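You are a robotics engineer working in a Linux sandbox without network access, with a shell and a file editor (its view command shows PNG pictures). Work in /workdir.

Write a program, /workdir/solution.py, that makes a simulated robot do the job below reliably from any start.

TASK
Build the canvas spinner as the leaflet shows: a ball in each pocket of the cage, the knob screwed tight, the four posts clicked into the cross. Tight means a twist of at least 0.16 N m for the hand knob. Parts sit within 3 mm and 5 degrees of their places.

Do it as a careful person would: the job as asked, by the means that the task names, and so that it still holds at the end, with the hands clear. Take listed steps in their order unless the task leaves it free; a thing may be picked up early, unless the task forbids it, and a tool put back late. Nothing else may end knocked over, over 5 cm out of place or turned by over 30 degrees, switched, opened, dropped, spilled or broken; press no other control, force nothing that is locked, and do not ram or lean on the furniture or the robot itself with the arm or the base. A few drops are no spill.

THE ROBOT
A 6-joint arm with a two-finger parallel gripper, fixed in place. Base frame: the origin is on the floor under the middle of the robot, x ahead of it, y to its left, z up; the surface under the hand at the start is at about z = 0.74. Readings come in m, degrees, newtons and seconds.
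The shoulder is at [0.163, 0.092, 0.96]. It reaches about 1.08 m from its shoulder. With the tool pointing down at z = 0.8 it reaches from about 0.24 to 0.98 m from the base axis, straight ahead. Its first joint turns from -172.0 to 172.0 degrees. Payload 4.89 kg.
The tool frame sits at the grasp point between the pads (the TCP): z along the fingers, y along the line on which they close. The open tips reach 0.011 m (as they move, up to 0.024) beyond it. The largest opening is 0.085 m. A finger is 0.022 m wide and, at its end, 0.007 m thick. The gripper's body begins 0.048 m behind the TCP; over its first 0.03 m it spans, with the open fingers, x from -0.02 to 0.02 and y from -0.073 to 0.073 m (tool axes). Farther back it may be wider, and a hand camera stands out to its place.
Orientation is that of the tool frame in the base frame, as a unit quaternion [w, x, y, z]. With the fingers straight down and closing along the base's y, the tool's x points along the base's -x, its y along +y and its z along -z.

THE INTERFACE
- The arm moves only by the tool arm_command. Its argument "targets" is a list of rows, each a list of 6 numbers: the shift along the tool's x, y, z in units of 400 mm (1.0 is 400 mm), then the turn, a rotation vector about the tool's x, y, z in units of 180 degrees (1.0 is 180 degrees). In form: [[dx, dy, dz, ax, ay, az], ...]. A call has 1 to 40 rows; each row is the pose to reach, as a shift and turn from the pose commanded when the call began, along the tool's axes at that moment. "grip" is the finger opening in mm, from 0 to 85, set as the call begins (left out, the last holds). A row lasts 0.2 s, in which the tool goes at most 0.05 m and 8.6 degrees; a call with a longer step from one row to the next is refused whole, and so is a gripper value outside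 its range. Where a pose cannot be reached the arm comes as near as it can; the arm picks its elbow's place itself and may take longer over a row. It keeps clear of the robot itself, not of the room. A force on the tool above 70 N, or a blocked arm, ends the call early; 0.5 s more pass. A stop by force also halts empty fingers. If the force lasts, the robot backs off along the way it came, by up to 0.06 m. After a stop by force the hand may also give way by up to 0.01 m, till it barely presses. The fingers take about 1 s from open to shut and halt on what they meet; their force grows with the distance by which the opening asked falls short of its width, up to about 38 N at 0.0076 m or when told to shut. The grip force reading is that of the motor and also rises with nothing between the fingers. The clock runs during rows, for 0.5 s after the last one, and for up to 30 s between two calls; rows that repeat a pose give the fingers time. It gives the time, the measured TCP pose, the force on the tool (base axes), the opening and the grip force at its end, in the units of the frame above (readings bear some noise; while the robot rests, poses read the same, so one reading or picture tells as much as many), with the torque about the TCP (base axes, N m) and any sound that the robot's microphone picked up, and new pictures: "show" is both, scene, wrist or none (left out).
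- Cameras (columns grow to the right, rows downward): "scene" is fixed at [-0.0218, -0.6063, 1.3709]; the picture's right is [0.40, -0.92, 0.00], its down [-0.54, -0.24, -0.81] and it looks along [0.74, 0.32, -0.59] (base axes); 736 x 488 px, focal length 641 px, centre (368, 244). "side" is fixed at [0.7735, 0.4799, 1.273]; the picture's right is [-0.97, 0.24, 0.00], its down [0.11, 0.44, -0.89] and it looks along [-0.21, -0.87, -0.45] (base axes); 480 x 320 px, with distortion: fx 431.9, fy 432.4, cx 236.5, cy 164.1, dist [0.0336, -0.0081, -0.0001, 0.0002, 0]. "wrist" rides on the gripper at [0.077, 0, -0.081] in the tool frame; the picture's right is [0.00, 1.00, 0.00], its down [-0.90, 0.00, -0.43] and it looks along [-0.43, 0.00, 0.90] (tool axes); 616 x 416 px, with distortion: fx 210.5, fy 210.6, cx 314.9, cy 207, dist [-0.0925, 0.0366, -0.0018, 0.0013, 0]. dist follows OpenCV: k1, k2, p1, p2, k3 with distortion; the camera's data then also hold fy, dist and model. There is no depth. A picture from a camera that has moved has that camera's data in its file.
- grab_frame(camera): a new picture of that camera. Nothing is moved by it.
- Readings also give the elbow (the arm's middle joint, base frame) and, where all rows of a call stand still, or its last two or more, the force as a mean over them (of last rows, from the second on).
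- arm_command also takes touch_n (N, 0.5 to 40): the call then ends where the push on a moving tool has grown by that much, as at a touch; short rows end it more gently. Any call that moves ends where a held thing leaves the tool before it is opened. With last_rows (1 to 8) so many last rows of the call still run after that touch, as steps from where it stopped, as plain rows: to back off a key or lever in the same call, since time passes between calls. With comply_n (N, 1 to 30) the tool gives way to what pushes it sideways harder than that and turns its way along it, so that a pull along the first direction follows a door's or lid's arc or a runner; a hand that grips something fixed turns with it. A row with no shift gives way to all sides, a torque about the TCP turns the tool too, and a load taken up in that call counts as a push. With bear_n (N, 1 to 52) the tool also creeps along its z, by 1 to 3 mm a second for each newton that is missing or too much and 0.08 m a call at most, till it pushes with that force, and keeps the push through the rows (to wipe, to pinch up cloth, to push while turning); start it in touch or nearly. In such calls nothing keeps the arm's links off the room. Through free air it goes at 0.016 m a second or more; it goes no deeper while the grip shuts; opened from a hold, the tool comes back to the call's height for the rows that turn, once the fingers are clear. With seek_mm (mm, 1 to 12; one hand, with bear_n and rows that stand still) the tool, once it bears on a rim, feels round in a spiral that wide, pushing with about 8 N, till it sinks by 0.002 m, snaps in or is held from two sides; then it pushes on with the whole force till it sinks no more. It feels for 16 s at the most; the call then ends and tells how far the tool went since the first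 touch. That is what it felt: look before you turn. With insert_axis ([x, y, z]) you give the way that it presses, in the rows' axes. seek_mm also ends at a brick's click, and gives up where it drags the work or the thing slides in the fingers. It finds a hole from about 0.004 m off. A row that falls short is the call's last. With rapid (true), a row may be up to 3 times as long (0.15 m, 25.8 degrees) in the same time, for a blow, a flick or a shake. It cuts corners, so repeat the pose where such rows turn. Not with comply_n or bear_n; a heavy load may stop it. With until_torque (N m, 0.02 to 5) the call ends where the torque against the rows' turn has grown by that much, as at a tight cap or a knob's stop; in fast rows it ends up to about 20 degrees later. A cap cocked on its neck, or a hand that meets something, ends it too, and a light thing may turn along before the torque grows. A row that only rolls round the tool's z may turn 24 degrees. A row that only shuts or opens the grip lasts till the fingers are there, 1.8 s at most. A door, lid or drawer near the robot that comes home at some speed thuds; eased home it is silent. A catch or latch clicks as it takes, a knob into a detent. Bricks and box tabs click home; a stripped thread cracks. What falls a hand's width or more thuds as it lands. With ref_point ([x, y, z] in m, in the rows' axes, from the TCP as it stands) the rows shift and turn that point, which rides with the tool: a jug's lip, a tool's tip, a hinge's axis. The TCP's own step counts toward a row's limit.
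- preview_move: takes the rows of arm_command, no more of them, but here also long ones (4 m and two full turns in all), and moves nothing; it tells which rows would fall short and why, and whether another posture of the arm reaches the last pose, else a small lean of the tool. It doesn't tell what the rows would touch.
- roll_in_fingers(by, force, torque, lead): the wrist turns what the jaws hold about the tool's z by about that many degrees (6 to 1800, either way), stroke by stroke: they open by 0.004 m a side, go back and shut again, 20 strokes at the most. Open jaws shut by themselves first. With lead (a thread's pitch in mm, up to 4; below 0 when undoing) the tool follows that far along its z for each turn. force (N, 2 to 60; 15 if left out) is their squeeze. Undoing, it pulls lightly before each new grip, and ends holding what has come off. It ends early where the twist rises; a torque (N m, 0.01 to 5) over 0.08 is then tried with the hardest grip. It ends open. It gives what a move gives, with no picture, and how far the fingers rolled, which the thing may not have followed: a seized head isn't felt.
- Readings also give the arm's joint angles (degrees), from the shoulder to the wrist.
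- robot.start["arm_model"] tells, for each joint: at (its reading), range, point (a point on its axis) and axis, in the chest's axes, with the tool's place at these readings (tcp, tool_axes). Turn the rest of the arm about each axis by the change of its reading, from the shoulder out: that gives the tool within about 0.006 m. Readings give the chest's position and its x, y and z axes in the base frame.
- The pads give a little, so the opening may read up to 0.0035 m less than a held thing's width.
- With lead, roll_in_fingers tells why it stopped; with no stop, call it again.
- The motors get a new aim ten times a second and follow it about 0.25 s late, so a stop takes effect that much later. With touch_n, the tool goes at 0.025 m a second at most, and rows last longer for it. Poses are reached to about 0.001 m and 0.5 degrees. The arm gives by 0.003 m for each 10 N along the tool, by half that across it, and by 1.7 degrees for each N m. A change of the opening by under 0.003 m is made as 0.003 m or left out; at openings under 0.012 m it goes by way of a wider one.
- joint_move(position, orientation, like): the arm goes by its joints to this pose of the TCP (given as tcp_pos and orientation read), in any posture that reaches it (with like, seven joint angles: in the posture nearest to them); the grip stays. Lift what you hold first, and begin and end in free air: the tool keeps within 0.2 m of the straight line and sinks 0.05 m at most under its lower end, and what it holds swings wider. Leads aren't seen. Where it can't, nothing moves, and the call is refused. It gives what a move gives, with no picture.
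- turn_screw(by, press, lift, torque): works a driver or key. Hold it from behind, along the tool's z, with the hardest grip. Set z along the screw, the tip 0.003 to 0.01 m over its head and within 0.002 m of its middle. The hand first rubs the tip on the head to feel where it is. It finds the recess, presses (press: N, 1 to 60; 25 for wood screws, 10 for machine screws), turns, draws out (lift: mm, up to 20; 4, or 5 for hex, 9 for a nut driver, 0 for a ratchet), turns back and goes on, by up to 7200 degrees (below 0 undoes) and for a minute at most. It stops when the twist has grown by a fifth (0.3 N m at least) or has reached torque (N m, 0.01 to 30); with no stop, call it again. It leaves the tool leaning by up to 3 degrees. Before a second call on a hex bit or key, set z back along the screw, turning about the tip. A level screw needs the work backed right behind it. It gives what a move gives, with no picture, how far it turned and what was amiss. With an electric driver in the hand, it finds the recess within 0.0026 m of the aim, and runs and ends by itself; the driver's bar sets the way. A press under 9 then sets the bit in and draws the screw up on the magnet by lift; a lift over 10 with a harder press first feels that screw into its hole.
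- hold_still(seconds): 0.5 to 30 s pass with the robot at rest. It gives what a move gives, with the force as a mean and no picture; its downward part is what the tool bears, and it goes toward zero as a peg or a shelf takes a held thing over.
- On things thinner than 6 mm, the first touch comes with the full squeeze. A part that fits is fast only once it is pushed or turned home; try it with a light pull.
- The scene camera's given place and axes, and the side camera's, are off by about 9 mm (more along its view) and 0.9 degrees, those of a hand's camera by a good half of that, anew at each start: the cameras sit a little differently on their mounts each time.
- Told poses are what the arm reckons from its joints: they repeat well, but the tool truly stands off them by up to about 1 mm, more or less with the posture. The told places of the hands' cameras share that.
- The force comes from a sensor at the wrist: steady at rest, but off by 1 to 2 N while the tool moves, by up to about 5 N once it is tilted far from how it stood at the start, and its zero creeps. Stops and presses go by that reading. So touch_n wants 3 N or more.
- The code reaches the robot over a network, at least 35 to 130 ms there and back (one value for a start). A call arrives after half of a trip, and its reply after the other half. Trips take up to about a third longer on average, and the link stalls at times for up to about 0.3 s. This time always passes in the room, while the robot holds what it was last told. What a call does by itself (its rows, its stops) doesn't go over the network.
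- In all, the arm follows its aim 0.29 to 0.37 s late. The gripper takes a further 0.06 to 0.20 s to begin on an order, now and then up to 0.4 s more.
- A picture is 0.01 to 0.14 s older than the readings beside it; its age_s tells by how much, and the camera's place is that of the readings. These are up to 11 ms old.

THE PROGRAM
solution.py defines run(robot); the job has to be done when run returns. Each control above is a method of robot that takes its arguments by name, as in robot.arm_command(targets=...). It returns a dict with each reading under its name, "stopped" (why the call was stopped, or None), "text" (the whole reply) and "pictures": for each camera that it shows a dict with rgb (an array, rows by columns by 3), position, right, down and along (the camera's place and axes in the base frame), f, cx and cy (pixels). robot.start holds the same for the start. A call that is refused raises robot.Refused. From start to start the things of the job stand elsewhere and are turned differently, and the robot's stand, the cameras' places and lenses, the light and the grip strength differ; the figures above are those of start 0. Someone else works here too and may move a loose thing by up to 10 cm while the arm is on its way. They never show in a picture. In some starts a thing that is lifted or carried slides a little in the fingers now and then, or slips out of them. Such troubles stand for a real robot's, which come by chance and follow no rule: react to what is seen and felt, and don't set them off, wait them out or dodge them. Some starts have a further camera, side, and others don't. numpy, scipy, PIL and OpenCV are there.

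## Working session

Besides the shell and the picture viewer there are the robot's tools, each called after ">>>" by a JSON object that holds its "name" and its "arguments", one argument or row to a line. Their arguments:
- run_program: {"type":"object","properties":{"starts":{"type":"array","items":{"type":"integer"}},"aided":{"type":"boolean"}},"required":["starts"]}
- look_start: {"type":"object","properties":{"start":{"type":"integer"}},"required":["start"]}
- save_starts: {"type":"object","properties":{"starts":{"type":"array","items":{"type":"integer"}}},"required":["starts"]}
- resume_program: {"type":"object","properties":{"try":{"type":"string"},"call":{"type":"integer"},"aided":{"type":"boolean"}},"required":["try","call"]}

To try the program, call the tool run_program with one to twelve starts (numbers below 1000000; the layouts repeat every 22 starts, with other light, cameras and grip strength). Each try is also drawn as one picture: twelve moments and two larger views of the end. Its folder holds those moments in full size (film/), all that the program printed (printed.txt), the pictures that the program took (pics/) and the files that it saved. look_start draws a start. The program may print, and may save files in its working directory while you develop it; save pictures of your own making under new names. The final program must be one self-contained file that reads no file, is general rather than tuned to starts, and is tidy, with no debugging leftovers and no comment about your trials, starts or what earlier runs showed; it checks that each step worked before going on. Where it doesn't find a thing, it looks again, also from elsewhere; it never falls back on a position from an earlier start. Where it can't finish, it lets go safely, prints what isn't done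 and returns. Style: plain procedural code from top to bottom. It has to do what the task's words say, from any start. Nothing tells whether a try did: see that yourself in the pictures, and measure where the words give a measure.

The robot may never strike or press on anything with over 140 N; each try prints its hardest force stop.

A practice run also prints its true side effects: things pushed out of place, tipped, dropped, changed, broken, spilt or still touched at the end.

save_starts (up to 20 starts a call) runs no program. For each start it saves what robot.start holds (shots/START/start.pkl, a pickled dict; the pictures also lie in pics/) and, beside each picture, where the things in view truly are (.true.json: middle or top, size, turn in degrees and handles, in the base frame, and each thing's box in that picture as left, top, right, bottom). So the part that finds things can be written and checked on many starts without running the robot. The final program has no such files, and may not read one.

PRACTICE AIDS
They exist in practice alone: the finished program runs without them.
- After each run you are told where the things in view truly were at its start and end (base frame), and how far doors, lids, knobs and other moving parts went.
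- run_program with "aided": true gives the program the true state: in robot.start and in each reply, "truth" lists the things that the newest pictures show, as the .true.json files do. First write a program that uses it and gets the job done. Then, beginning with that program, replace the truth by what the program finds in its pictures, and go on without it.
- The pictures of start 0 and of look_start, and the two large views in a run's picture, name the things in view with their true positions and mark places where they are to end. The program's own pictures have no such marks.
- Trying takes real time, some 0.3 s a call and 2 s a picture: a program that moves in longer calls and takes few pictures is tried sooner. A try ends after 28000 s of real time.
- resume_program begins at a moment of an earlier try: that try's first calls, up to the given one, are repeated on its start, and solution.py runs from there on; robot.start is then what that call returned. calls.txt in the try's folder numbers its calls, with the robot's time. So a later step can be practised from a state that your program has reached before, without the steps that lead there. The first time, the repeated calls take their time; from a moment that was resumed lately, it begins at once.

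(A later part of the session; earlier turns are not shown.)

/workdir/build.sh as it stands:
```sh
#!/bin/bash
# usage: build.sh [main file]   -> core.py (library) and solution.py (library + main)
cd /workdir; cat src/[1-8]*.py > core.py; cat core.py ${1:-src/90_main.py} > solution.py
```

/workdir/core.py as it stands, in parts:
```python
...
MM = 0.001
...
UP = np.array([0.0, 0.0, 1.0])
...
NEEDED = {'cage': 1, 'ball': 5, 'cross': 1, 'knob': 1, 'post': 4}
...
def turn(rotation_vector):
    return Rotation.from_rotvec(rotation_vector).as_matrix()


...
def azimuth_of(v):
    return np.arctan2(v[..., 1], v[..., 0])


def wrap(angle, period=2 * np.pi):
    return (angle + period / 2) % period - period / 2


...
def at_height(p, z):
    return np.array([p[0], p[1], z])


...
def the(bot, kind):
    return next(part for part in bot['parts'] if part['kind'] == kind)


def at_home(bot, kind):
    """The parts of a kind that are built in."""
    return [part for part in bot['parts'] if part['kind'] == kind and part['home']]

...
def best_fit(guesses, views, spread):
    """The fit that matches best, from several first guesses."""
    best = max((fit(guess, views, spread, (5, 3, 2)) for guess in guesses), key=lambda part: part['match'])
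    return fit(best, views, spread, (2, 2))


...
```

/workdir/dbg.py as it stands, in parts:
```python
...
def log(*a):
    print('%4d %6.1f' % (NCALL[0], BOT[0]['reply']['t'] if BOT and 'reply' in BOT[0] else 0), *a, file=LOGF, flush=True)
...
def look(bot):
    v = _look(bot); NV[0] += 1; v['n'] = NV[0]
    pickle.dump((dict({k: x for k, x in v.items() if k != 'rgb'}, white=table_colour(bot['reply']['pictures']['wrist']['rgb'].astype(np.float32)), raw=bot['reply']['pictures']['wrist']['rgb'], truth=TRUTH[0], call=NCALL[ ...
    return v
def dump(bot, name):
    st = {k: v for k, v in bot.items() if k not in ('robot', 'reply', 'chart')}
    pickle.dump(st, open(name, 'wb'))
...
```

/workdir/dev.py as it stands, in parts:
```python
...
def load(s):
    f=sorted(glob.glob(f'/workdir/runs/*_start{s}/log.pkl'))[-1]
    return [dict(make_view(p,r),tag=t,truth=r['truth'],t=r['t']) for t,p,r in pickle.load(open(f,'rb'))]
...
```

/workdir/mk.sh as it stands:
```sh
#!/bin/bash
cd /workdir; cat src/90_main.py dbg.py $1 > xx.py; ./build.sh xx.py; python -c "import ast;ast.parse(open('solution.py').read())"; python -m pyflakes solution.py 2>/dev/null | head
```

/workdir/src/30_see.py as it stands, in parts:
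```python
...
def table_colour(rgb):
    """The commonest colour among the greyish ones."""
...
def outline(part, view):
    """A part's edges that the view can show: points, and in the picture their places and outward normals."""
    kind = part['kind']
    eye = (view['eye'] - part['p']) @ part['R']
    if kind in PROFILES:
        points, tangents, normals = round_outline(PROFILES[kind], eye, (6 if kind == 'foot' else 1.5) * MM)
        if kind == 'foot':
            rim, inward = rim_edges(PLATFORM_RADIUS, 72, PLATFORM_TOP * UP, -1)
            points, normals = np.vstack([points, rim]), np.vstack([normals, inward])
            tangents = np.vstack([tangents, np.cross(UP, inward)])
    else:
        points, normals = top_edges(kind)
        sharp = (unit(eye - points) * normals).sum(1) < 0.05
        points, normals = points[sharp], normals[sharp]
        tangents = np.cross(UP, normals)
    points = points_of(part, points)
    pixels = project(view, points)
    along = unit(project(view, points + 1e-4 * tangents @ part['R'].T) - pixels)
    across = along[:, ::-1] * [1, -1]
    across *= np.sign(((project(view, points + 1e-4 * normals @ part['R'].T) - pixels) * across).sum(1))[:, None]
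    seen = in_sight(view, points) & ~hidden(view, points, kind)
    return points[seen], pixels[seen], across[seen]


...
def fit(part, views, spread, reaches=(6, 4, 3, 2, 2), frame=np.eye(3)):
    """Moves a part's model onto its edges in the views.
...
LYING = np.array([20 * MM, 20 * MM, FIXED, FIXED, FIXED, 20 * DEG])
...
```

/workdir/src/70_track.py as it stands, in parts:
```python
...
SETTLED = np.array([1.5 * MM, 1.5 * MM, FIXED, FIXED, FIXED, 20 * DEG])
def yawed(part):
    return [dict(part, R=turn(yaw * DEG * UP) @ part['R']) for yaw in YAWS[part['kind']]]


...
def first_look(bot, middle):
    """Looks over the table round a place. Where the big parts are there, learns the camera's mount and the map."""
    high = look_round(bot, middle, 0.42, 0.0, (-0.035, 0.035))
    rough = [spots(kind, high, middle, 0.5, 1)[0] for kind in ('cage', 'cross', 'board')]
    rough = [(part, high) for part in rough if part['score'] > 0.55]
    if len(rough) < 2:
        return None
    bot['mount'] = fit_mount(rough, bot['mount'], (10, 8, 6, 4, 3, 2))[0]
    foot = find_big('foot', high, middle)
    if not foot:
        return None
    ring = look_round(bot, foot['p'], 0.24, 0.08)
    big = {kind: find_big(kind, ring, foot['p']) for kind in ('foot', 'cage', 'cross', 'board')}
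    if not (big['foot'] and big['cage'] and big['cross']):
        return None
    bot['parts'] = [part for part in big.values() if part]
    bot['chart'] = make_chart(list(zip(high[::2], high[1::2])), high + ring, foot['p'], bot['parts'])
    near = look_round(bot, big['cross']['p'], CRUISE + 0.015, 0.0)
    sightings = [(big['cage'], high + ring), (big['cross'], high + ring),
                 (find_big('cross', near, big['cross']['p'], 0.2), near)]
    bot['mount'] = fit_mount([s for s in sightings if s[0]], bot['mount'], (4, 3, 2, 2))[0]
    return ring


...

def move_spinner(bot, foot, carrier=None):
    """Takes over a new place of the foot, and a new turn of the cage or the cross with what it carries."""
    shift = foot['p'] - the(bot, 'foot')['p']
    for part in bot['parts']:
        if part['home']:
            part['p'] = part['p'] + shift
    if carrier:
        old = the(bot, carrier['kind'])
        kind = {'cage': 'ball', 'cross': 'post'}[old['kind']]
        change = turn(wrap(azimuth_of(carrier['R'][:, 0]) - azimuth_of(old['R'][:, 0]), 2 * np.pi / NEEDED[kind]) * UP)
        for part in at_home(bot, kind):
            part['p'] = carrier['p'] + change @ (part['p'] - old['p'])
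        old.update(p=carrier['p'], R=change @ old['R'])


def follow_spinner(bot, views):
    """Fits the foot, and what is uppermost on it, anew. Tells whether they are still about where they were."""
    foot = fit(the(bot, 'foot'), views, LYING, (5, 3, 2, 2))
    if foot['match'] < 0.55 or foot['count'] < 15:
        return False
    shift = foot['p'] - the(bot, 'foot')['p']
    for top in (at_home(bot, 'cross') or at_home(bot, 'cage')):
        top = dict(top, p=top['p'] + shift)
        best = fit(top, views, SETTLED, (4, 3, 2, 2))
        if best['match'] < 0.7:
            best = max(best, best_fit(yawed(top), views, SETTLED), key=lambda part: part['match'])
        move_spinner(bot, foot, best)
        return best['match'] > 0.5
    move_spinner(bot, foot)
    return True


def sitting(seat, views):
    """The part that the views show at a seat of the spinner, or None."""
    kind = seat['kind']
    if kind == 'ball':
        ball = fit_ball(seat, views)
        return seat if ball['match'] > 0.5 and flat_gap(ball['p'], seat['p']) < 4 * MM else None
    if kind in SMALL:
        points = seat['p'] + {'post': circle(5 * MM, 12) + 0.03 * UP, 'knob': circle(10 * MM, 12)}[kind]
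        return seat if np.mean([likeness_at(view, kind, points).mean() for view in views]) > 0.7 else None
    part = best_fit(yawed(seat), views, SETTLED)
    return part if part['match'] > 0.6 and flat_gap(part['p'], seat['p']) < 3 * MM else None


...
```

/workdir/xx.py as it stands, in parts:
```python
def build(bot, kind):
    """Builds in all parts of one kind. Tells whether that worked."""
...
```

```bash
cd /workdir
cut -c1-170 runs/012_start8/log.txt | head -120
```

```text
  32   64.8 first_look [0.382 0.416 0.   ] True [-2.6 -2.6  0.5  0.5  5.  -0.2]
  32   64.8  spinner v16 True foot m0.94/616 e[0.1 0.8 0. ] t0
  32   64.8  seats cage 0
  32   64.8 stock v16 foH0.94 bo0.83 ca0.89 cr0.85 ba0.98 ba0.98 ba0.98 ba0.98 ba0.98 kn0.93 po0.76 po0.76 po0.72 po0.70 foot [0.4611 0.4038 0.74  ]
  32   64.8 PLAN cage [0.2907 0.5778 0.74  ] cost 1.7  w26 tilt 0
  34   73.3  near v17 cage m0.83/115 e[-0.5  0.4  0.5] t0
  39   87.0  picked v18 cage m0.84/73 e[-0.3  0.2  0.5] t0 op 0.0257 38.3 
  41   91.5  held v19 cage m0.96/72 e[ 0.2 -0.4  0.1] t0 slid [ 0.4 -0.1 -0.4] [-0.  -0.4 -0.2]
  41   91.5  spinner v19 True foot m0.98/63 e[0.1 0.2 0. ] t0
  44  102.5  lowered tries 1 off [0.  0.  0.5]
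  49  109.2  spinner v20 True foot m0.95/82 e[0.2 0.2 0. ] t0 cage m0.82/135 e[0.3 0.6 0.5] t0
  49  109.2  seats cage 1 e[0.3 0.7 0.5] t0
  49  109.2 PLAN ball [0.535  0.5286 0.7495] cost 0.0  w19 tilt 0
  51  113.1  near v21 ball m0.98/40 e[-0.7  0.   0.5] t0
  56  125.9  picked v22 ball m0.69/40 e[-1.1 -0.3  0.5] t0 op 0.0187 38.7 
  58  129.9  held v23 ball m0.98/40 e[-0.6  0.1  0.3] t0 slid [0. 0. 0.] [0. 0. 0.]
  58  129.9  spinner v23 True foot m0.90/82 e[-0.1  0.2  0. ] t0 cage m0.85/132 e[0.  0.7 0.5] t0
  61  140.8  lowered tries 1 off [-0.   0.   1.4]
  66  147.5  spinner v24 True foot m0.99/82 e[0.1 0.2 0. ] t0 cage m0.88/121 e[0.3 0.6 0.5] t0
  66  147.5  seats ball 1 e[-0.1  0.2  0.5] t1
  66  147.5 PLAN ball [0.4945 0.5518 0.7495] cost 0.2  w19 tilt 0
  68  151.1  near v25 ball m0.97/40 e[-0.9 -0.1  0.5] t0
  73  163.8  picked v26 ball m0.68/40 e[-0.6 -0.   0.5] t0 op 0.0187 38.8 
  75  168.0  held v27 ball m0.97/40 e[-0.4  1.  -1.3] t0 slid [0. 0. 0.] [0. 0. 0.]
  75  168.0  spinner v27 True foot m0.88/65 e[0.1 0.3 0. ] t0 cage m0.87/69 e[0.2 0.8 0.5] t0
  78  178.8  lowered tries 1 off [-0.   0.   1.2]
  83  185.7  spinner v28 True foot m0.98/82 e[-0.3  0.5  0. ] t0 cage m0.85/109 e[-0.2  0.9  0.5] t0
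  83  185.7  seats ball 2 e[-0.   0.8  0.5] t0
  83  185.7 PLAN ball [0.6661 0.3519 0.7625] cost 0.2  w19 tilt 0
  85  189.4  near v29 ball m0.98/40 e[-0.3 -0.3  0.5] t0
  90  201.1  picked v30 ball m0.76/40 e[-0.2 -0.5  0.5] t0 op 0.0187 38.6 
  92  205.5  held v31 ball m0.98/40 e[ 0.3 -0.9  0.7] t1 slid [0. 0. 0.] [0. 0. 0.]
  92  205.5  spinner v31 True foot m0.91/82 e[-0.3  0.5  0. ] t0 cage m0.84/107 e[-0.2  0.8  0.5] t0
  95  216.4  lowered tries 1 off [0.  0.  1.5]
 100  223.0  spinner v32 True foot m0.98/82 e[-0.2  0.7  0. ] t0 cage m0.87/97 e[-0.1  1.2  0.5] t0
 100  223.0  seats ball 3 e[0.4 1.2 0.5] t0
 100  223.0 PLAN ball [0.6125 0.3041 0.7495] cost 0.2  w19 tilt 0
 102  226.5  near v33 ball m0.99/40 e[-0.9 -0.2  0.5] t0
 107  238.9  picked v34 ball m0.73/40 e[-0.9  0.2  0.5] t0 op 0.0187 39.2 
 109  243.4  held v35 ball m0.99/40 e[0.3 0.2 0.3] t0 slid [0. 0. 0.] [0. 0. 0.]
 109  243.4  spinner v35 True foot m0.80/64 e[0.3 0.5 0. ] t0 cage m0.86/44 e[0.3 1.  0.5] t0
 112  254.2  lowered tries 1 off [0.  0.  1.2]
 117  261.3  spinner v36 True foot m0.95/82 e[-0.1  0.7  0. ] t0 cage m0.83/84 e[-0.2  1.3  0.5] t0
 117  261.3  seats ball 4 e[-0.1  1.2  0.5] t0
 117  261.3 PLAN ball [0.6049 0.5107 0.7495] cost 0.3  w19 tilt 0
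 119  264.3  near v37 ball m0.99/40 e[-0.4 -0.   0.5] t0
 124  276.9  picked v38 ball m0.76/40 e[-0.2 -0.2  0.5] t0 op 0.0187 38.5 
 126  280.9  held v39 ball m0.99/40 e[ 0.2 -0.3  0.5] t0 slid [0. 0. 0.] [0. 0. 0.]
 126  280.9  spinner v39 True foot m0.96/82 e[0.  0.5 0. ] t0 cage m0.87/84 e[-0.2  1.1  0.5] t0
 129  291.7  lowered tries 1 off [ 0.  -0.   0.9]
 134  298.4  spinner v40 True foot m0.96/82 e[-0.   0.8  0. ] t0 cage m0.78/72 e[-0.   1.3  0.5] t0
 134  298.4  seats ball 5 e[0.2 1.2 0.5] t0
 134  298.4 PLAN cross [0.2897 0.3734 0.74  ] cost 1.5  w32 tilt 0
 136  302.8  near v41 cross m0.86/107 e[-0.   0.4 -0. ] t0
 141  314.6  picked v42 cross m0.86/77 e[-0.   0.7  0. ] t0 op 0.0319 38.5 
 143  321.0  held v43 cross m0.83/71 e[0.  0.1 0.8] t0 slid [ 0.1 -0.1  1.5] [ 0.1 -0.4  1.1]
 143  321.0  spinner v43 True foot m0.88/32 e[0.1 0.2 0. ] t0 cage m0.78/9 e[0.2 0.7 0.5] t0
 146  331.9  lowered tries 1 off [ 0.  -0.   1.1]
 151  338.4  spinner v44 True foot m1.00/58 e[0.1 0.4 0. ] t0 cross m0.88/129 e[ 0.1  0.7 -0. ] t0
 151  338.4  seats cross 1 e[ 0.1  0.7 -0. ] t0
 151  338.4 PLAN knob [0.6995 0.6374 0.747 ] cost 2.3 aside w28 tilt 10
 153  344.5  near v45 knob m0.82/79 e[-0.2  0.8  0. ] t0
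 158  358.3  picked v46 knob m0.72/80 e[-0.3  1.5  0. ] t0 op 0.0293 38.2 
 163  376.5 PLAN knob [0.3631 0.566  0.747 ] cost 0.1  w28 tilt 0
 165  379.2  near v47 knob m0.96/79 e[0.4 1.2 0. ] t0
 170  391.7  picked v48 knob m0.77/79 e[0.2 1.8 0. ] t0 op 0.0283 39.5 
 172  395.8  held v49 knob m0.68/47 e[-0.4  1.1 -0.3] t0 slid [ 0.5  0.1 -0.4] [-0. -1. -0.]
 172  395.8  spinner v49 True foot m0.94/36 e[-0.   0.2  0. ] t0 cross m0.91/146 e[-0.1  0.6 -0. ] t0
 175  404.8  lowered tries 1 off [-0.   0.   0.6]
 178  564.8   ! None the twist at the wrist rose to the torque asked for [0.461, 0.4035, 0.8347] 0.0425 666.0
 179  578.1   ! None the twist at the wrist rose to the torque asked for [0.4613, 0.4033, 0.8349] 0.0439 1.0
 179  578.1  screwed True [0.4613, 0.4033, 0.8349]
 184  584.5  spinner v50 True foot m0.93/58 e[0.  0.6 0. ] t0 cross m0.90/165 e[-0.1  1.  -0. ] t0
 184  584.5  seats knob 1 e[0.  0.6 7.3] t0
 184  584.5 PLAN post [0.5512 0.6235 0.749 ] cost 0.9 aside w18 tilt 0
 186  589.4  near v51 post m0.84/86 e[0.1 0.2 0. ] t90
 191  601.9  picked v52 post m0.88/82 e[0.1 0.1 0. ] t90 op 0.0175 38.5 
 196  619.9 PLAN post [0.4011 0.55   0.749 ] cost 0.6  w18 tilt 32
 198  623.2  near v53 post m0.82/83 e[-0.2  1.  -0. ] t90
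 203  635.8  picked v54 post m0.66/86 e[-0.8  0.9 -0. ] t90 op 0.0175 38.9 
 205  642.0  held v55 post m0.83/46 e[0.  2.1 0.2] t0 slid [-1.8 -0.  -1.2] [-0.  -0.4 -0. ]
 205  642.0  spinner v55 False foot m1.00/13 e[0.7 1.7 0. ] t0 cross m0.90/165 e[-0.1  1.  -0. ] t0
 205  642.0 SETBACK in line_up the spinner is not where it was seen view 55 [0.3795, 0.4234, 0.8734] 0.0175
 213  660.0  spinner v59 True foot m0.89/238 e[-0.1  0.5 -0. ] t0 cross m0.87/664 e[-0.2  0.8 -0. ] t0
 213  660.0 stock v59 foH0.94 bo0.87 po0.76 po0.76 po0.72 po0.70 caH0.82 baH0.00 baH0.00 baH0.00 baH0.00 baH0.00 crH0.81 knH0.00 foot [0.4609 0.4035 0.74  ]
 228  701.0  spinner v63 True foot m0.92/173 e[0.  0.6 0. ] t0 cross m0.86/475 e[-0.  1. -0.] t0
 228  701.0  seats post 0
 228  701.0 stock v63 foH0.94 caH0.82 baH0.00 baH0.00 baH0.00 baH0.00 baH0.00 crH0.81 knH0.00 bo0.82 po0.76 po0.75 po0.71 po0.69 foot [0.461  0.4036 0.74  ]
 228  701.0 PLAN post [0.5456 0.2935 0.749 ] cost 1.3  w18 tilt 32
 231  717.9  near v64 post m0.85/84 e[-0.1  0.2  0. ] t90
 236  730.6  picked v65 post m0.65/86 e[0.  0.7 0. ] t90 op 0.0175 39.0 
 238  735.8  held v66 post m0.80/44 e[-0.3  0.7 -0.7] t0 slid [-1.   0.  -1.1] [ 0.  -0.4  0. ]
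 238  735.8  spinner v66 False foot m1.00/14 e[0.3 1.3 0. ] t0 cross m0.86/475 e[-0.  1. -0.] t0
 238  735.8 SETBACK in line_up the spinner is not where it was seen view 66 [0.3703, 0.4223, 0.8725] 0.0175
 246  753.3  spinner v70 True foot m0.93/237 e[ 0.   0.6 -0. ] t0 cross m0.85/664 e[-0.1  0.9 -0. ] t0
 246  753.3 stock v70 foH0.94 caH0.82 baH0.00 baH0.00 baH0.00 baH0.00 baH0.00 crH0.81 knH0.00 bo0.82 po0.76 po0.75 po0.71 po0.69 foot [0.461  0.4036 0.74  ]
 261  794.4  spinner v74 True foot m0.94/172 e[-0.   0.7  0. ] t0 cross m0.84/475 e[-0.1  1.1 -0. ] t0
 261  794.4  seats post 0
 261  794.4 stock v74 foH0.94 caH0.82 baH0.00 baH0.00 baH0.00 baH0.00 baH0.00 crH0.81 knH0.00 bo0.86 po0.75 po0.71 po0.68 po0.64 foot [0.461  0.4037 0.74  ]
 261  794.4 PLAN post [0.5458 0.2943 0.749 ] cost 1.3  w18 tilt 32
 264  811.2  near v75 post m0.86/84 e[ 0.3 -0.3  0. ] t90
 269  823.8  picked v76 post m0.66/86 e[0.1 0.2 0. ] t90 op 0.0175 38.7 
 271  829.2  held v77 post m0.75/44 e[-0.6  1.1 -0.9] t0 slid [-1.2 -0.  -0.9] [-0.  -0.6 -0. ]
 271  829.2  spinner v77 False foot m1.00/13 e[0.2 1.7 0. ] t0 cross m0.84/475 e[-0.1  1.1 -0. ] t0
 271  829.2 SETBACK in line_up the spinner is not where it was seen view 77 [0.3699, 0.4218, 0.8733] 0.0175
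 279  847.2  spinner v81 True foot m0.92/236 e[-0.1  0.5 -0. ] t0 cross m0.85/664 e[-0.2  0.9 -0. ] t0
 279  847.2 stock v81 foH0.94 caH0.82 baH0.00 baH0.00 baH0.00 baH0.00 baH0.00 crH0.81 knH0.00 bo0.86 po0.75 po0.71 po0.68 po0.64 foot [0.4609 0.4035 0.74  ]
 294  887.9  spinner v85 True foot m0.88/161 e[-0.   1.6  0. ] t0 cross m0.85/330 e[ 0.2  1.6 -0. ] t0
 294  887.9  seats post 0
 294  887.9 stock v85 foH0.94 caH0.82 baH0.00 baH0.00 baH0.00 baH0.00 baH0.00 crH0.81 knH0.00 po0.68 po0.64 bo0.83 po0.77 po0.75 foot [0.461  0.4046 0.74  ]
 294  887.9 PLAN post [0.5468 0.2928 0.749 ] cost 1.1  w18 tilt 32
 297  905.9  near v86 post m0.93/84 e[0.4 0.5 0. ] t90
 302  918.6  picked v87 post m0.65/85 e[0.5 0.4 0. ] t90 op 0.0175 38.5 
 304  924.0  held v88 post m0.91/43 e[-0.9  1.1 -0.3] t0 slid [-1.4 -0.  -0.9] [-0.  -0.5 -0. ]
 304  924.0  spinner v88 False foot m1.00/13 e[-0.1  1.8  0. ] t0 cross m0.85/330 e[ 0.2  1.6 -0. ] t0
 304  924.0 SETBACK in line_up the spinner is not where it was seen view 88 [0.3704, 0.4233, 0.8722] 0.0175
 312  941.8  spinner v92 True foot m0.91/239 e[-0.1  0.6 -0. ] t0 cross m0.84/664 e[-0.1  0.9 -0. ] t0
 312  941.8 stock v92 foH0.94 caH0.82 baH0.00 baH0.00 baH0.00 baH0.00 baH0.00 crH0.81 knH0.00 po0.68 po0.64 bo0.83 po0.77 po0.75 foot [0.4609 0.4036 0.74  ]
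 327  982.9  spinner v96 True foot m0.92/159 e[-0.7  0.7  0. ] t0 cross m0.89/291 e[-0.5  1.3 -0. ] t0
 327  982.9  seats post 0
```

View /workdir/runs/012_start8/film.png

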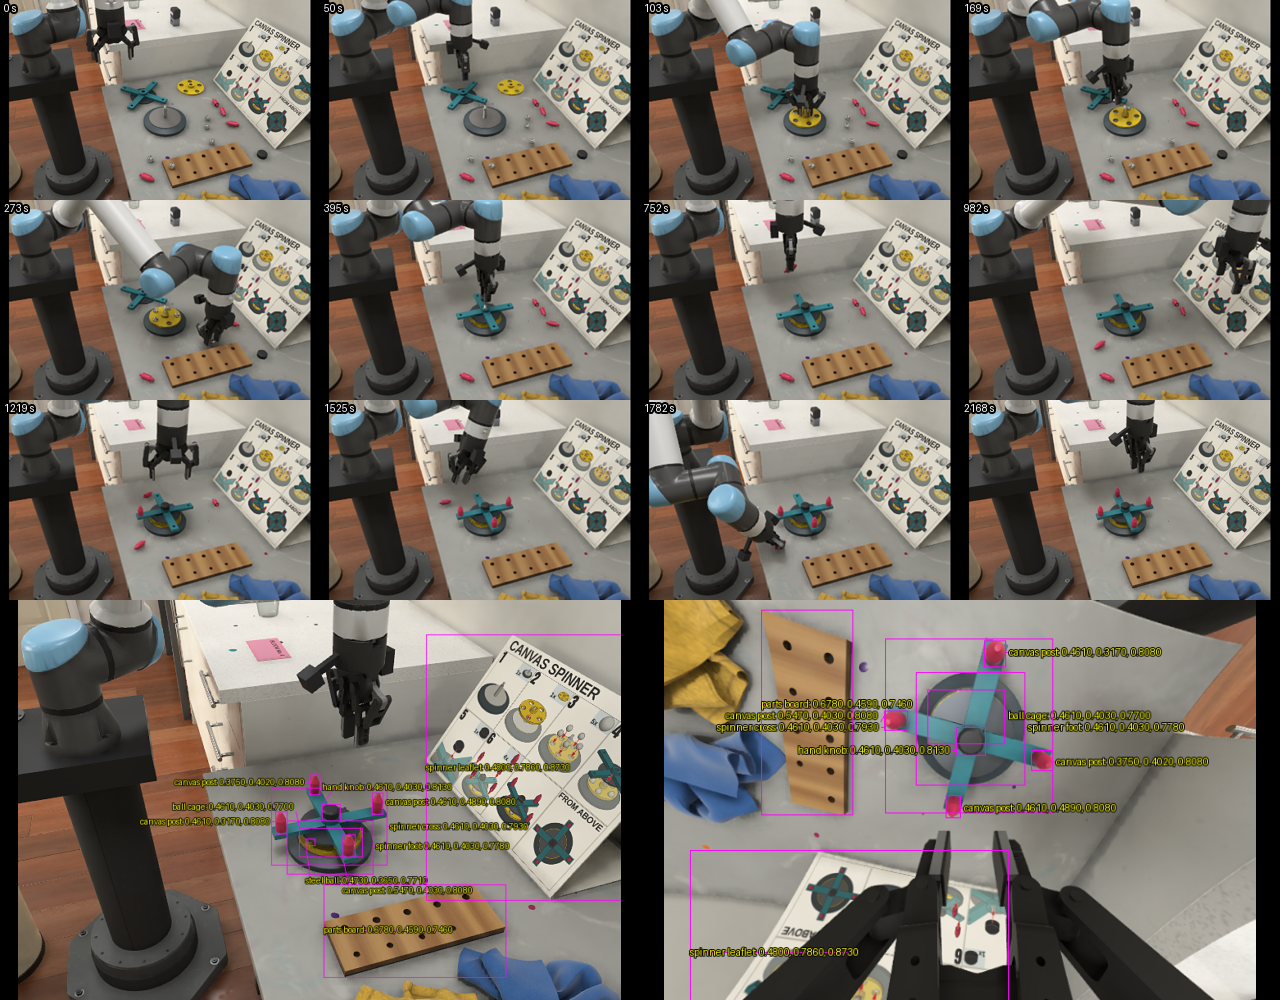

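```bash
cd /workdir; tail -n +121 runs/012_start8/log.txt | grep -E "lowered|pressed|END|  !|seats post [1-4]" | cut -c1-170; ls -la --time-style=full-iso runs/012_start8 | awk '{print $7,$9}' | sort | sed -n '3p;$p'; du -sh runs/012_start8; grep -B5 lowered runs/012_start8/log.txt | tail -28 | grep -E "held|spinner" | cut -c1-170
```

```text
 375 1121.6  lowered tries 1 off [-0.   0.   1.2]
 381 1129.5   ! snap  [0.4751, 0.3027, 0.8187] 0.018 
 382 1131.0  pressed True steps 5
 387 1138.7  seats post 1 e[-0.7  0.6  0.5] t0
 419 1219.5  seats post 1 e[-0.8  0.6  0.5] t0
 434 1263.2  lowered tries 1 off [ 0.  -0.   0.6]
 441 1272.5   ! snap  [0.4564, 0.5085, 0.8157] 0.0175 
 442 1274.2  pressed True steps 6
 447 1282.3  seats post 2 e[-0.3  0.6  0.5] t0
 463 1320.3  lowered tries 1 off [-0.  -0.   1.6]
 471 1330.9   ! snap  [0.5641, 0.3934, 0.8178] 0.0175 
 472 1332.6  pressed True steps 7
 477 1340.1  seats post 3 e[-0.2  0.7  0.5] t0
 509 1422.1  seats post 3 e[-0.1  0.6  0.5] t0
 541 1511.2  seats post 3 e[-0.1  0.6  0.5] t0
 575 1610.2  seats post 3 e[0.3 1.1 0.5] t0
 608 1707.5  seats post 3 e[-0.8  1.   0.5] t0
 641 1805.5  seats post 3 e[-0.9  0.   0.5] t0
 674 1901.3  seats post 3 e[0.1 0.3 0.5] t0
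 707 1995.1  seats post 3 e[0.  1.  0.5] t0
 740 2093.3  seats post 3 e[-0.8  0.8  0.5] t0
 756 2145.7  lowered tries 1 off [-0.  -0.   0.2]
 764 2156.3   ! snap  [0.3693, 0.4225, 0.8153] 0.018 
 765 2158.1  pressed True steps 7
 770 2166.0  seats post 4 e[-0.7  0.   0.5] t0
 771 2167.8 END cpu 206 views 226
00:00:00.000000000 film.png
04:57:09.050961905 .
250M	runs/012_start8
 369 1109.1  held v110 post m0.83/46 e[ 1.4 -0.7  1.8] t1 slid [-1.2  0.1 -0.1] [0.  0.9 0. ]
 369 1109.1  spinner v110 True foot m1.00/15 e[ 0.7 -0.3  0. ] t0 cross m0.85/92 e[ 0.9 -0.5 -0. ] t0
 372 1114.4  held v111 post m0.82/45 e[ 1.2 -0.9  1.5] t0 slid [-0.1  0.1  0.3] [ 0.  -0.4  0. ]
 372 1114.4  spinner v111 True foot m0.93/15 e[ 0.8 -0.6  0. ] t0 cross m0.81/98 e[ 0.9 -0.8 -0. ] t0
 428 1250.2  held v126 post m0.84/43 e[-0.4  0.9 -0.4] t0 slid [-1.4 -0.  -1.2] [-0.  -0.5 -0. ]
 428 1250.2  spinner v126 True foot m1.00/18 e[-0.   1.7  0. ] t0 cross m0.84/110 e[-0.5  2.3 -0. ] t0
 431 1255.7  held v127 post m0.72/43 e[ 0.1  1.5 -0.4] t0 slid [ 0.5 -0.  -0.1] [-0.  -0.8 -0. ]
 431 1255.7  spinner v127 True foot m1.00/23 e[-0.1  1.4  0. ] t0 cross m0.79/106 e[-0.6  2.1 -0. ] t0
 457 1307.8  held v131 post m0.80/45 e[ 1.3 -0.2  0.6] t0 slid [-1.2  0.1 -0.7] [ 0.  -0.3  0. ]
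 457 1307.8  spinner v131 True foot m0.93/15 e[ 0.5 -0.2  0. ] t0 cross m0.90/92 e[ 1.   0.2 -0. ] t0
 460 1313.3  held v132 post m0.91/43 e[ 1.3 -0.6  0.4] t0 slid [-0.2  0.1 -0.1] [ 0.  -0.5  0.1]
 460 1313.3  spinner v132 True foot m0.95/19 e[ 0.6 -0.3  0. ] t0 cross m0.85/80 e[ 1.3  0.1 -0. ] t0
 750 2132.9  held v224 post m0.79/43 e[ 0.1  1.9 -0.9] t1 slid [-1.2 -0.1 -1. ] [-0.  -0.6 -0. ]
 750 2132.9  spinner v224 True foot m1.00/15 e[0.5 1.7 0. ] t0 cross m0.93/45 e[-0.5  1.8 -0. ] t0
 753 2138.4  held v225 post m0.82/44 e[-0.9  2.  -0.2] t0 slid [-0.2  0.1 -0.7] [ 0.  -0.5  0. ]
 753 2138.4  spinner v225 True foot m0.88/17 e[0.4 1.4 0. ] t0 cross m0.79/43 e[-1.1  1.6 -0. ] t0
```

```bash
cd /workdir; python - <<'E'
s=open('src/30_see.py').read()
s=s.replace("(6 if kind == 'foot' else 1.5) * MM","(4 if kind == 'foot' else 1.5) * MM")
open('src/30_see.py','w').write(s)
s=open('src/70_track.py').read()
a=s.index("def move_spinner("); b=s.index("def sitting(")
s=s[:a]+'''def shift_spinner(bot, p):
    """Takes over a new place of the foot, for it and all that is built on it."""
    shift = p - the(bot, 'foot')['p']
    for part in bot['parts']:
        if part['home']:
            part['p'] = part['p'] + shift


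def turn_carrier(bot, seen):
    """Takes over a new pose of the cage or the cross, for it and the balls or posts that it carries."""
    old, kind = the(bot, seen['kind']), {'cage': 'ball', 'cross': 'post'}[seen['kind']]
    angle = wrap(azimuth_of(seen['R'][:, 0]) - azimuth_of(old['R'][:, 0]), 2 * np.pi / NEEDED[kind])
    for part in at_home(bot, kind):
        part['p'] = at_height(seen['p'] + turn(angle * UP) @ (part['p'] - old['p']), part['p'][2])
    old.update(p=seen['p'], R=turn(angle * UP) @ old['R'])


def follow_spinner(bot, views):
    """Fits the foot, and what is uppermost on it, anew. Tells whether they are still about where they were."""
    matches = []
    foot = fit(the(bot, 'foot'), views, LYING, (5, 3, 2, 2))
    if foot['count'] >= (40 if at_home(bot, 'cross') else 15):
        matches.append(foot['match'])
        if foot['match'] > 0.55:
            shift_spinner(bot, foot['p'])
    for top in at_home(bot, 'cross') or at_home(bot, 'cage'):
        seen = fit(top, views, SETTLED, (5, 3, 2, 2))
        if seen['match'] < 0.65:
            seen = max(seen, best_fit(yawed(top), views, SETTLED), key=lambda part: part['match'])
        if seen['count'] >= 30:
            matches.append(seen['match'])
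            if seen['match'] > 0.55:
                turn_carrier(bot, seen)
    return min(matches, default=0) > 0.55


'''+s[b:]
s=s.replace("""        move_spinner(bot, foot)
        the(bot, 'foot').update(home=True, fast=True)
""","""        shift_spinner(bot, foot['p'])
""")
s=s.replace("""    bot['parts'] = [part for part in big.values() if part]
""","""    big['foot']['home'] = True
    bot['parts'] = [part for part in big.values() if part]
""")
open('src/70_track.py','w').write(s)
s=open('src/90_main.py').read()
open('src/90_main.py','w').write(s)
s=open('dbg.py').read()
s=s.replace("""    pickle.dump((dict({k: x for k, x in v.items() if k != 'rgb'}, white=table_colour(bot['reply']['pictures']['wrist']['rgb'].astype(np.float32)), raw=bot['reply']['pictures']['wrist']['rgb'],""","""    pickle.dump((dict({k: x for k, x in v.items() if k != 'rgb'}, raw=cv2.imencode('.png', bot['reply']['pictures']['wrist']['rgb'])[1],""")
open('dbg.py','w').write(s)
s=open('dev.py').read()
s+='''
def rdir(r):
    return sorted(glob.glob(f'/workdir/runs/{r}' if isinstance(r,str) else f'/workdir/runs/*_start{r}'))[-1]
def rv(r,n):
    v,P=pickle.load(open(rdir(r)+'/v%03d.pkl'%n,'rb')); rgb=cv2.imdecode(v['raw'],1).astype(np.float32); v['rgb']=rgb/table_colour(rgb).astype(np.float32); return v,P
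def rbot(r,call):
    d=rdir(r); f=[f for f in sorted(glob.glob(d+'/s[0-9]*.pkl')) if int(f[-7:-4])<=call][-1]
    b=pickle.load(open(f,'rb')); b['chart']=pickle.load(open(d+'/chart.pkl','rb')); return b
'''
open('dev.py','w').write(s)
E
cat > rep.py <<'E'
import sys,glob,re
for d in sorted(glob.glob('/workdir/runs/%03d_*'%int(sys.argv[1]))):
    L=open(d+'/log.txt').read().split('\n'); P=open(d+'/printed.txt').read().strip().split('\n')
    tries=[re.search(r'tries (\d+)',l).group(1) for l in L if 'lowered' in l]; pr=[l.split()[3][0]+l.split()[-1] for l in L if ' pressed' in l]
    print('==',d[14:],P[-1][:60],'| tries',' '.join(tries),'| press',' '.join(pr),'| aside',sum('aside' in l for l in L),'|',[l for l in L if l][-1].strip())
    n=0
    for l in L:
        m=re.search(r'slid \[(.*?)\] \[(.*?)\]',l); big=m and (max(abs(float(x)) for x in m.group(1).split())>2.8 or max(abs(float(x)) for x in m.group(2).split())>3)
        if 'SETBACK' in l or ('  !' in l and 'snap' not in l and 'torque asked' not in l) or big or 'NOT' in l or 'pocket' in l or ('first_look' in l and 'False' in l):
            n+=1
            if n<=int(sys.argv[2] if len(sys.argv)>2 else 5): print('  ',l[:190])
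    if n>5: print('   (%d events)'%n)
E
rm -rf runs/012_start8/v*.pkl; ./mk.sh
```

```text
(no output)
```

>>> {"name": "run_program", "arguments": {
  "starts": [1,2,3,4,6,7],
  "aided": true
}}

```text
start 1: the program ran to its end; ended at 1895 s after 684 calls; force stops 0; side effects: none; picture: runs/013_start1/film.png
truly, at the start (base frame, m): spinner foot middle [0.052, 0.794, 0.778], turned -40.0 degrees; ball cage middle [-0.126, 0.686, 0.748], turned 71.0 degrees; spinner cross middle [0.006, 0.509, 0.752], turned 144.0 degrees; steel ball middle [0.117, 0.906, 0.762], turned -48.0 degrees; steel ball middle [0.158, 0.709, 0.749], turned 105.0 degrees; steel ball middle [0.24, 0.693, 0.749], turned 35.0 degrees; steel ball middle [0.202, 0.65, 0.749], turned -27.0 degrees; steel ball middle [0.39, 0.759, 0.749], turned 9.0 degrees; hand knob middle [0.165, 0.621, 0.747], turned 6.0 degrees; canvas post middle [0.329, 0.72, 0.749], turned -79.0 degrees; canvas post middle [-0.004, 0.909, 0.749], turned 171.0 degrees; canvas post middle [0.089, 0.977, 0.749], turned -87.0 degrees; canvas post middle [0.425, 0.806, 0.749], turned 143.0 degrees
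truly, at the end (base frame, m): spinner foot middle [0.052, 0.794, 0.778], turned -40.0 degrees; ball cage middle [0.051, 0.794, 0.77], turned 54.0 degrees; spinner cross middle [0.052, 0.794, 0.793], turned 148.0 degrees; steel ball middle [0.064, 0.831, 0.771], turned -112.0 degrees; steel ball middle [0.092, 0.793, 0.771], turned 104.0 degrees; steel ball middle [0.062, 0.756, 0.771], turned -7.0 degrees; steel ball middle [0.019, 0.818, 0.771], turned -64.0 degrees; steel ball middle [0.017, 0.771, 0.771], turned -107.0 degrees; hand knob middle [0.052, 0.794, 0.813], turned 11.0 degrees; canvas post middle [0.125, 0.748, 0.808], turned 15.0 degrees; canvas post middle [0.006, 0.721, 0.808], turned 157.0 degrees; canvas post middle [0.097, 0.867, 0.808], turned -38.0 degrees; canvas post middle [-0.021, 0.839, 0.808], turned -175.0 degrees; parts board middle [0.218, 0.853, 0.746], turned 50.0 degrees; spinner leaflet middle [-0.145, 0.966, 0.873], turned 45.0 degrees; blue cloth middle [0.263, 1.065, 0.757], its own corners [[0.238, 1.076, 0.741], [0.284, 1.181, 0.763], [0.218, 1.049, 0.767], [0.224, 0.95, 0.742]], 31% lying open
truly, parts that move: top sink unit drawer slides from 0 (shut) to 475 (open) mm: 0 at the start, 0 to 0 on the way, 0 at the end
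Setback: there is no room for the ball as it is held
Setback: the spinner is not where it was seen
Setback: the spinner is not where it was seen
Setback: the spinner is not where it was seen
Setback: the spinner is not where it was seen
Setback: the spinner is not where it was seen
Setback: the spinner is not where it was seen
Setback: the spinner is not where it was seen
Setback: the spinner is not where it was seen
Setback: the spinner is not where it was seen
Setback: the spinner is not where it was seen
The spinner is built.

start 2: the program ran to its end; ended at 1017 s after 373 calls; force stops 0; side effects: none; picture: runs/013_start2/film.png
truly, at the start (base frame, m): spinner foot middle [0.534, 0.328, 0.778], turned -89.0 degrees; ball cage middle [0.289, 0.517, 0.748], turned 94.0 degrees; spinner cross middle [0.338, 0.302, 0.752], turned 178.0 degrees; steel ball middle [0.386, 0.539, 0.749], turned -152.0 degrees; steel ball middle [0.577, 0.651, 0.749], turned -140.0 degrees; steel ball middle [0.641, 0.277, 0.749], turned 69.0 degrees; steel ball middle [0.461, 0.586, 0.749], turned 28.0 degrees; steel ball middle [0.356, 0.625, 0.749], turned -56.0 degrees; hand knob middle [0.58, 0.583, 0.747], turned 29.0 degrees; canvas post middle [0.577, 0.474, 0.749], turned 169.0 degrees; canvas post middle [0.723, 0.264, 0.749], turned -130.0 degrees; canvas post middle [0.471, 0.505, 0.749], turned -54.0 degrees; canvas post middle [0.493, 0.439, 0.749], turned 83.0 degrees; label card middle [-0.03, 0.42, 0.911], turned 0.0 degrees; date stamp middle [0.02, 0.6, 0.948], turned 0.0 degrees; top sink unit drawer middle [-0.098, 0.526, 0.788], slid to 0.0 (shut 0.0, open 0.475)
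truly, at the end (base frame, m): spinner foot middle [0.534, 0.328, 0.778], turned -89.0 degrees; ball cage middle [0.534, 0.328, 0.77], turned 69.0 degrees; spinner cross middle [0.533, 0.328, 0.793], turned 135.0 degrees; steel ball middle [0.536, 0.368, 0.771], turned 175.0 degrees; steel ball middle [0.51, 0.297, 0.771], turned -179.0 degrees; steel ball middle [0.497, 0.341, 0.771], turned 34.0 degrees; steel ball middle [0.556, 0.294, 0.771], turned 17.0 degrees; steel ball middle [0.574, 0.339, 0.771], turned -85.0 degrees; hand knob middle [0.534, 0.328, 0.813], turned 38.0 degrees; canvas post middle [0.594, 0.267, 0.808], turned -37.0 degrees; canvas post middle [0.472, 0.389, 0.808], turned 99.0 degrees; canvas post middle [0.473, 0.267, 0.808], turned -21.0 degrees; canvas post middle [0.594, 0.389, 0.808], turned -43.0 degrees; parts board middle [0.67, 0.442, 0.746], turned 0.0 degrees; yellow t-shirt middle [0.862, 0.367, 0.762], its own corners (two of the hem, then the upper outer ends) [[0.811, 0.344, 0.743], [0.866, 0.373, 0.742], [0.894, 0.305, 0.741], [0.818, 0.482, 0.741]], the middle of its top edge [0.907, 0.402, 0.742], 22% lying open; blue cloth middle [0.839, 0.567, 0.757], its own corners [[0.829, 0.593, 0.741], [0.937, 0.634, 0.763], [0.796, 0.587, 0.767], [0.73, 0.513, 0.742]], 31% lying open
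truly, parts that move: top sink unit drawer slides from 0 (shut) to 475 (open) mm: 0 at the start, 0 to 0 on the way, 0 at the end
Setback: the spinner is not where it was seen
Setback: the spinner is not where it was seen
The spinner is built.

start 3: the program ran to its end; ended at 928 s after 335 calls; force stops 0; side effects: none; picture: runs/013_start3/film.png
truly, at the start (base frame, m): spinner foot middle [0.624, 0.438, 0.778], turned -3.0 degrees; ball cage middle [0.407, 0.607, 0.748], turned 16.0 degrees; spinner cross middle [0.381, 0.368, 0.752], turned 44.0 degrees; steel ball middle [0.635, 0.323, 0.749], turned -155.0 degrees; steel ball middle [0.567, 0.271, 0.749], turned -92.0 degrees; steel ball middle [0.772, 0.585, 0.749], turned 127.0 degrees; steel ball middle [0.614, 0.55, 0.749], turned -37.0 degrees; steel ball middle [0.736, 0.29, 0.749], turned 152.0 degrees; hand knob middle [0.749, 0.649, 0.747], turned 67.0 degrees; canvas post middle [0.532, 0.61, 0.749], turned -125.0 degrees; canvas post middle [0.618, 0.601, 0.749], turned -71.0 degrees; canvas post middle [0.661, 0.259, 0.749], turned 8.0 degrees; canvas post middle [0.682, 0.595, 0.749], turned 72.0 degrees; date stamp middle [0.12, 0.6, 0.948], turned 0.0 degrees; label card middle [0.07, 0.42, 0.911], turned 0.0 degrees; spinner leaflet middle [0.58, 0.786, 0.873], turned 0.0 degrees
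truly, at the end (base frame, m): spinner foot middle [0.624, 0.438, 0.778], turned -3.0 degrees; ball cage middle [0.624, 0.438, 0.77], turned -3.0 degrees; spinner cross middle [0.624, 0.438, 0.793], turned 46.0 degrees; steel ball middle [0.646, 0.406, 0.771], turned -167.0 degrees; steel ball middle [0.6, 0.408, 0.771], turned -131.0 degrees; steel ball middle [0.585, 0.453, 0.771], turned 18.0 degrees; steel ball middle [0.625, 0.477, 0.771], turned -71.0 degrees; steel ball middle [0.664, 0.449, 0.771], turned 92.0 degrees; hand knob middle [0.624, 0.438, 0.813], turned 70.0 degrees; canvas post middle [0.685, 0.378, 0.808], turned -45.0 degrees; canvas post middle [0.562, 0.498, 0.808], turned -110.0 degrees; canvas post middle [0.564, 0.377, 0.808], turned -54.0 degrees; canvas post middle [0.684, 0.5, 0.808], turned -53.0 degrees; parts board middle [0.77, 0.442, 0.746], turned 0.0 degrees; yellow t-shirt middle [0.962, 0.367, 0.762], its own corners (two of the hem, then the upper outer ends) [[0.911, 0.343, 0.743], [0.966, 0.373, 0.742], [0.994, 0.305, 0.741], [0.918, 0.482, 0.741]], the middle of its top edge [1.007, 0.402, 0.742], 22% lying open; blue cloth middle [0.939, 0.567, 0.757], its own corners [[0.929, 0.592, 0.741], [1.037, 0.634, 0.763], [0.896, 0.587, 0.767], [0.83, 0.513, 0.742]], 31% lying open
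The spinner is built.

start 4: the program ran to its end; ended at 891 s after 323 calls; force stops 0; side effects: none; picture: runs/013_start4/film.png
truly, at the start (base frame, m): spinner foot middle [0.22, 0.695, 0.778], turned 1.0 degrees; ball cage middle [0.035, 0.839, 0.748], turned 2.0 degrees; spinner cross middle [0.04, 0.622, 0.752], turned 45.0 degrees; steel ball middle [0.268, 0.572, 0.749], turned 42.0 degrees; steel ball middle [0.372, 0.523, 0.749], turned -33.0 degrees; steel ball middle [0.339, 0.761, 0.749], turned 157.0 degrees; steel ball middle [0.148, 0.813, 0.749], turned 113.0 degrees; steel ball middle [0.197, 0.843, 0.749], turned 163.0 degrees; hand knob middle [0.481, 0.661, 0.755], turned -33.0 degrees; canvas post middle [0.341, 0.594, 0.749], turned 18.0 degrees; canvas post middle [0.473, 0.528, 0.749], turned -104.0 degrees; canvas post middle [0.287, 0.826, 0.749], turned 4.0 degrees; canvas post middle [0.128, 0.871, 0.749], turned 60.0 degrees; parts board middle [0.428, 0.697, 0.746], turned 0.0 degrees
truly, at the end (base frame, m): spinner foot middle [0.22, 0.695, 0.778], turned 1.0 degrees; ball cage middle [0.22, 0.696, 0.77], turned -18.0 degrees; spinner cross middle [0.22, 0.695, 0.793], turned -179.0 degrees; steel ball middle [0.232, 0.657, 0.771], turned 1.0 degrees; steel ball middle [0.187, 0.672, 0.771], turned -71.0 degrees; steel ball middle [0.261, 0.696, 0.771], turned 157.0 degrees; steel ball middle [0.188, 0.719, 0.771], turned 76.0 degrees; steel ball middle [0.233, 0.735, 0.771], turned 130.0 degrees; hand knob middle [0.22, 0.695, 0.813], turned -16.0 degrees; canvas post middle [0.221, 0.609, 0.808], turned 0.0 degrees; canvas post middle [0.306, 0.697, 0.808], turned 11.0 degrees; canvas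 post middle [0.134, 0.694, 0.808], turned 127.0 degrees; canvas post middle [0.218, 0.781, 0.808], turned 175.0 degrees; parts board middle [0.428, 0.697, 0.746], turned 0.0 degrees; spinner leaflet middle [0.23, 1.036, 0.873], turned 0.0 degrees; blue cloth middle [0.589, 0.817, 0.757], its own corners [[0.579, 0.842, 0.741], [0.687, 0.884, 0.763], [0.546, 0.837, 0.767], [0.48, 0.763, 0.742]], 31% lying open
truly, parts that move: bottom right small drawer cabinet drawer slides from 0 (shut) to 125 (open) mm: 0 at the start, 0 to 0 on the way, 0 at the end
The spinner is built.

start 6: the program ran to its end; ended at 937 s after 337 calls; force stops 0; side effects: none; picture: runs/013_start6/film.png
truly, at the start (base frame, m): spinner foot middle [0.168, 0.723, 0.778], turned 45.0 degrees; ball cage middle [-0.096, 0.673, 0.748], turned -149.0 degrees; spinner cross middle [0.055, 0.549, 0.752], turned 140.0 degrees; steel ball middle [0.313, 0.891, 0.762], turned 150.0 degrees; steel ball middle [0.083, 0.87, 0.749], turned 65.0 degrees; steel ball middle [0.064, 0.92, 0.749], turned 2.0 degrees; steel ball middle [0.12, 0.835, 0.749], turned -38.0 degrees; steel ball middle [0.102, 0.949, 0.749], turned -98.0 degrees; hand knob middle [0.179, 0.876, 0.747], turned -1.0 degrees; canvas post middle [0.471, 0.781, 0.749], turned 124.0 degrees; canvas post middle [0.3, 0.66, 0.749], turned -23.0 degrees; canvas post middle [0.227, 0.834, 0.749], turned -128.0 degrees; canvas post middle [0.374, 0.688, 0.749], turned -29.0 degrees
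truly, at the end (base frame, m): spinner foot middle [0.168, 0.723, 0.778], turned 45.0 degrees; ball cage middle [0.168, 0.723, 0.77], turned -162.0 degrees; spinner cross middle [0.168, 0.722, 0.793], turned -165.0 degrees; steel ball middle [0.18, 0.761, 0.771], turned 133.0 degrees; steel ball middle [0.136, 0.746, 0.771], turned 29.0 degrees; steel ball middle [0.137, 0.7, 0.771], turned -96.0 degrees; steel ball middle [0.208, 0.723, 0.771], turned -38.0 degrees; steel ball middle [0.181, 0.685, 0.771], turned -111.0 degrees; hand knob middle [0.168, 0.723, 0.813], turned 2.0 degrees; canvas post middle [0.251, 0.744, 0.808], turned 9.0 degrees; canvas post middle [0.19, 0.639, 0.808], turned 24.0 degrees; canvas post middle [0.085, 0.7, 0.808], turned 140.0 degrees; canvas post middle [0.146, 0.805, 0.808], turned -11.0 degrees; parts board middle [0.3, 0.869, 0.746], turned 44.0 degrees; spinner leaflet middle [-0.075, 0.966, 0.873], turned 45.0 degrees; yellow t-shirt middle [0.491, 0.939, 0.762], its own corners (two of the hem, then the upper outer ends) [[0.472, 0.887, 0.743], [0.49, 0.946, 0.742], [0.558, 0.919, 0.741], [0.379, 0.99, 0.741]], the middle of its top edge [0.499, 0.996, 0.742], 22% lying open
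truly, parts that move: top sink unit drawer slides from 0 (shut) to 475 (open) mm: 0 at the start, 0 to 0 on the way, 0 at the end
The spinner is built.

start 7: the program ran to its end; ended at 908 s after 335 calls; force stops 0; side effects: none; picture: runs/013_start7/film.png
truly, at the start (base frame, m): spinner foot middle [0.559, 0.451, 0.778], turned -5.0 degrees; ball cage middle [0.369, 0.599, 0.748], turned -26.0 degrees; spinner cross middle [0.39, 0.372, 0.752], turned 45.0 degrees; steel ball middle [0.618, 0.315, 0.749], turned 124.0 degrees; steel ball middle [0.791, 0.629, 0.749], turned -30.0 degrees; steel ball middle [0.817, 0.296, 0.749], turned 157.0 degrees; steel ball middle [0.549, 0.612, 0.749], turned 38.0 degrees; steel ball middle [0.685, 0.465, 0.749], turned 88.0 degrees; hand knob middle [0.745, 0.273, 0.747], turned -3.0 degrees; canvas post middle [0.688, 0.408, 0.749], turned 178.0 degrees; canvas post middle [0.633, 0.63, 0.749], turned 63.0 degrees; canvas post middle [0.661, 0.571, 0.749], turned 145.0 degrees; canvas post middle [0.712, 0.619, 0.749], turned -1.0 degrees; date stamp middle [0.12, 0.6, 0.948], turned 0.0 degrees; label card middle [0.07, 0.42, 0.911], turned 0.0 degrees; top sink unit drawer middle [0.002, 0.526, 0.788], slid to 0.0 (shut 0.0, open 0.475)
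truly, at the end (base frame, m): spinner foot middle [0.559, 0.451, 0.778], turned -5.0 degrees; ball cage middle [0.559, 0.451, 0.77], turned -48.0 degrees; spinner cross middle [0.558, 0.451, 0.793], turned 74.0 degrees; steel ball middle [0.55, 0.411, 0.771], turned 67.0 degrees; steel ball middle [0.589, 0.479, 0.771], turned -34.0 degrees; steel ball middle [0.519, 0.446, 0.771], turned 73.0 degrees; steel ball middle [0.592, 0.431, 0.771], turned 67.0 degrees; steel ball middle [0.542, 0.487, 0.771], turned 67.0 degrees; hand knob middle [0.559, 0.451, 0.813], turned 4.0 degrees; canvas post middle [0.641, 0.427, 0.808], turned -20.0 degrees; canvas post middle [0.582, 0.533, 0.808], turned -39.0 degrees; canvas post middle [0.476, 0.474, 0.808], turned 98.0 degrees; canvas post middle [0.535, 0.368, 0.808], turned -38.0 degrees; parts board middle [0.777, 0.431, 0.746], turned 1.0 degrees; spinner leaflet middle [0.58, 0.786, 0.873], turned 0.0 degrees; blue cloth middle [0.939, 0.567, 0.757], its own corners [[0.929, 0.592, 0.741], [1.037, 0.634, 0.763], [0.896, 0.587, 0.767], [0.83, 0.513, 0.742]], 31% lying open
truly, parts that move: top sink unit drawer slides from 0 (shut) to 475 (open) mm: 0 at the start, 0 to 0 on the way, 0 at the end
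The spinner is built.
```

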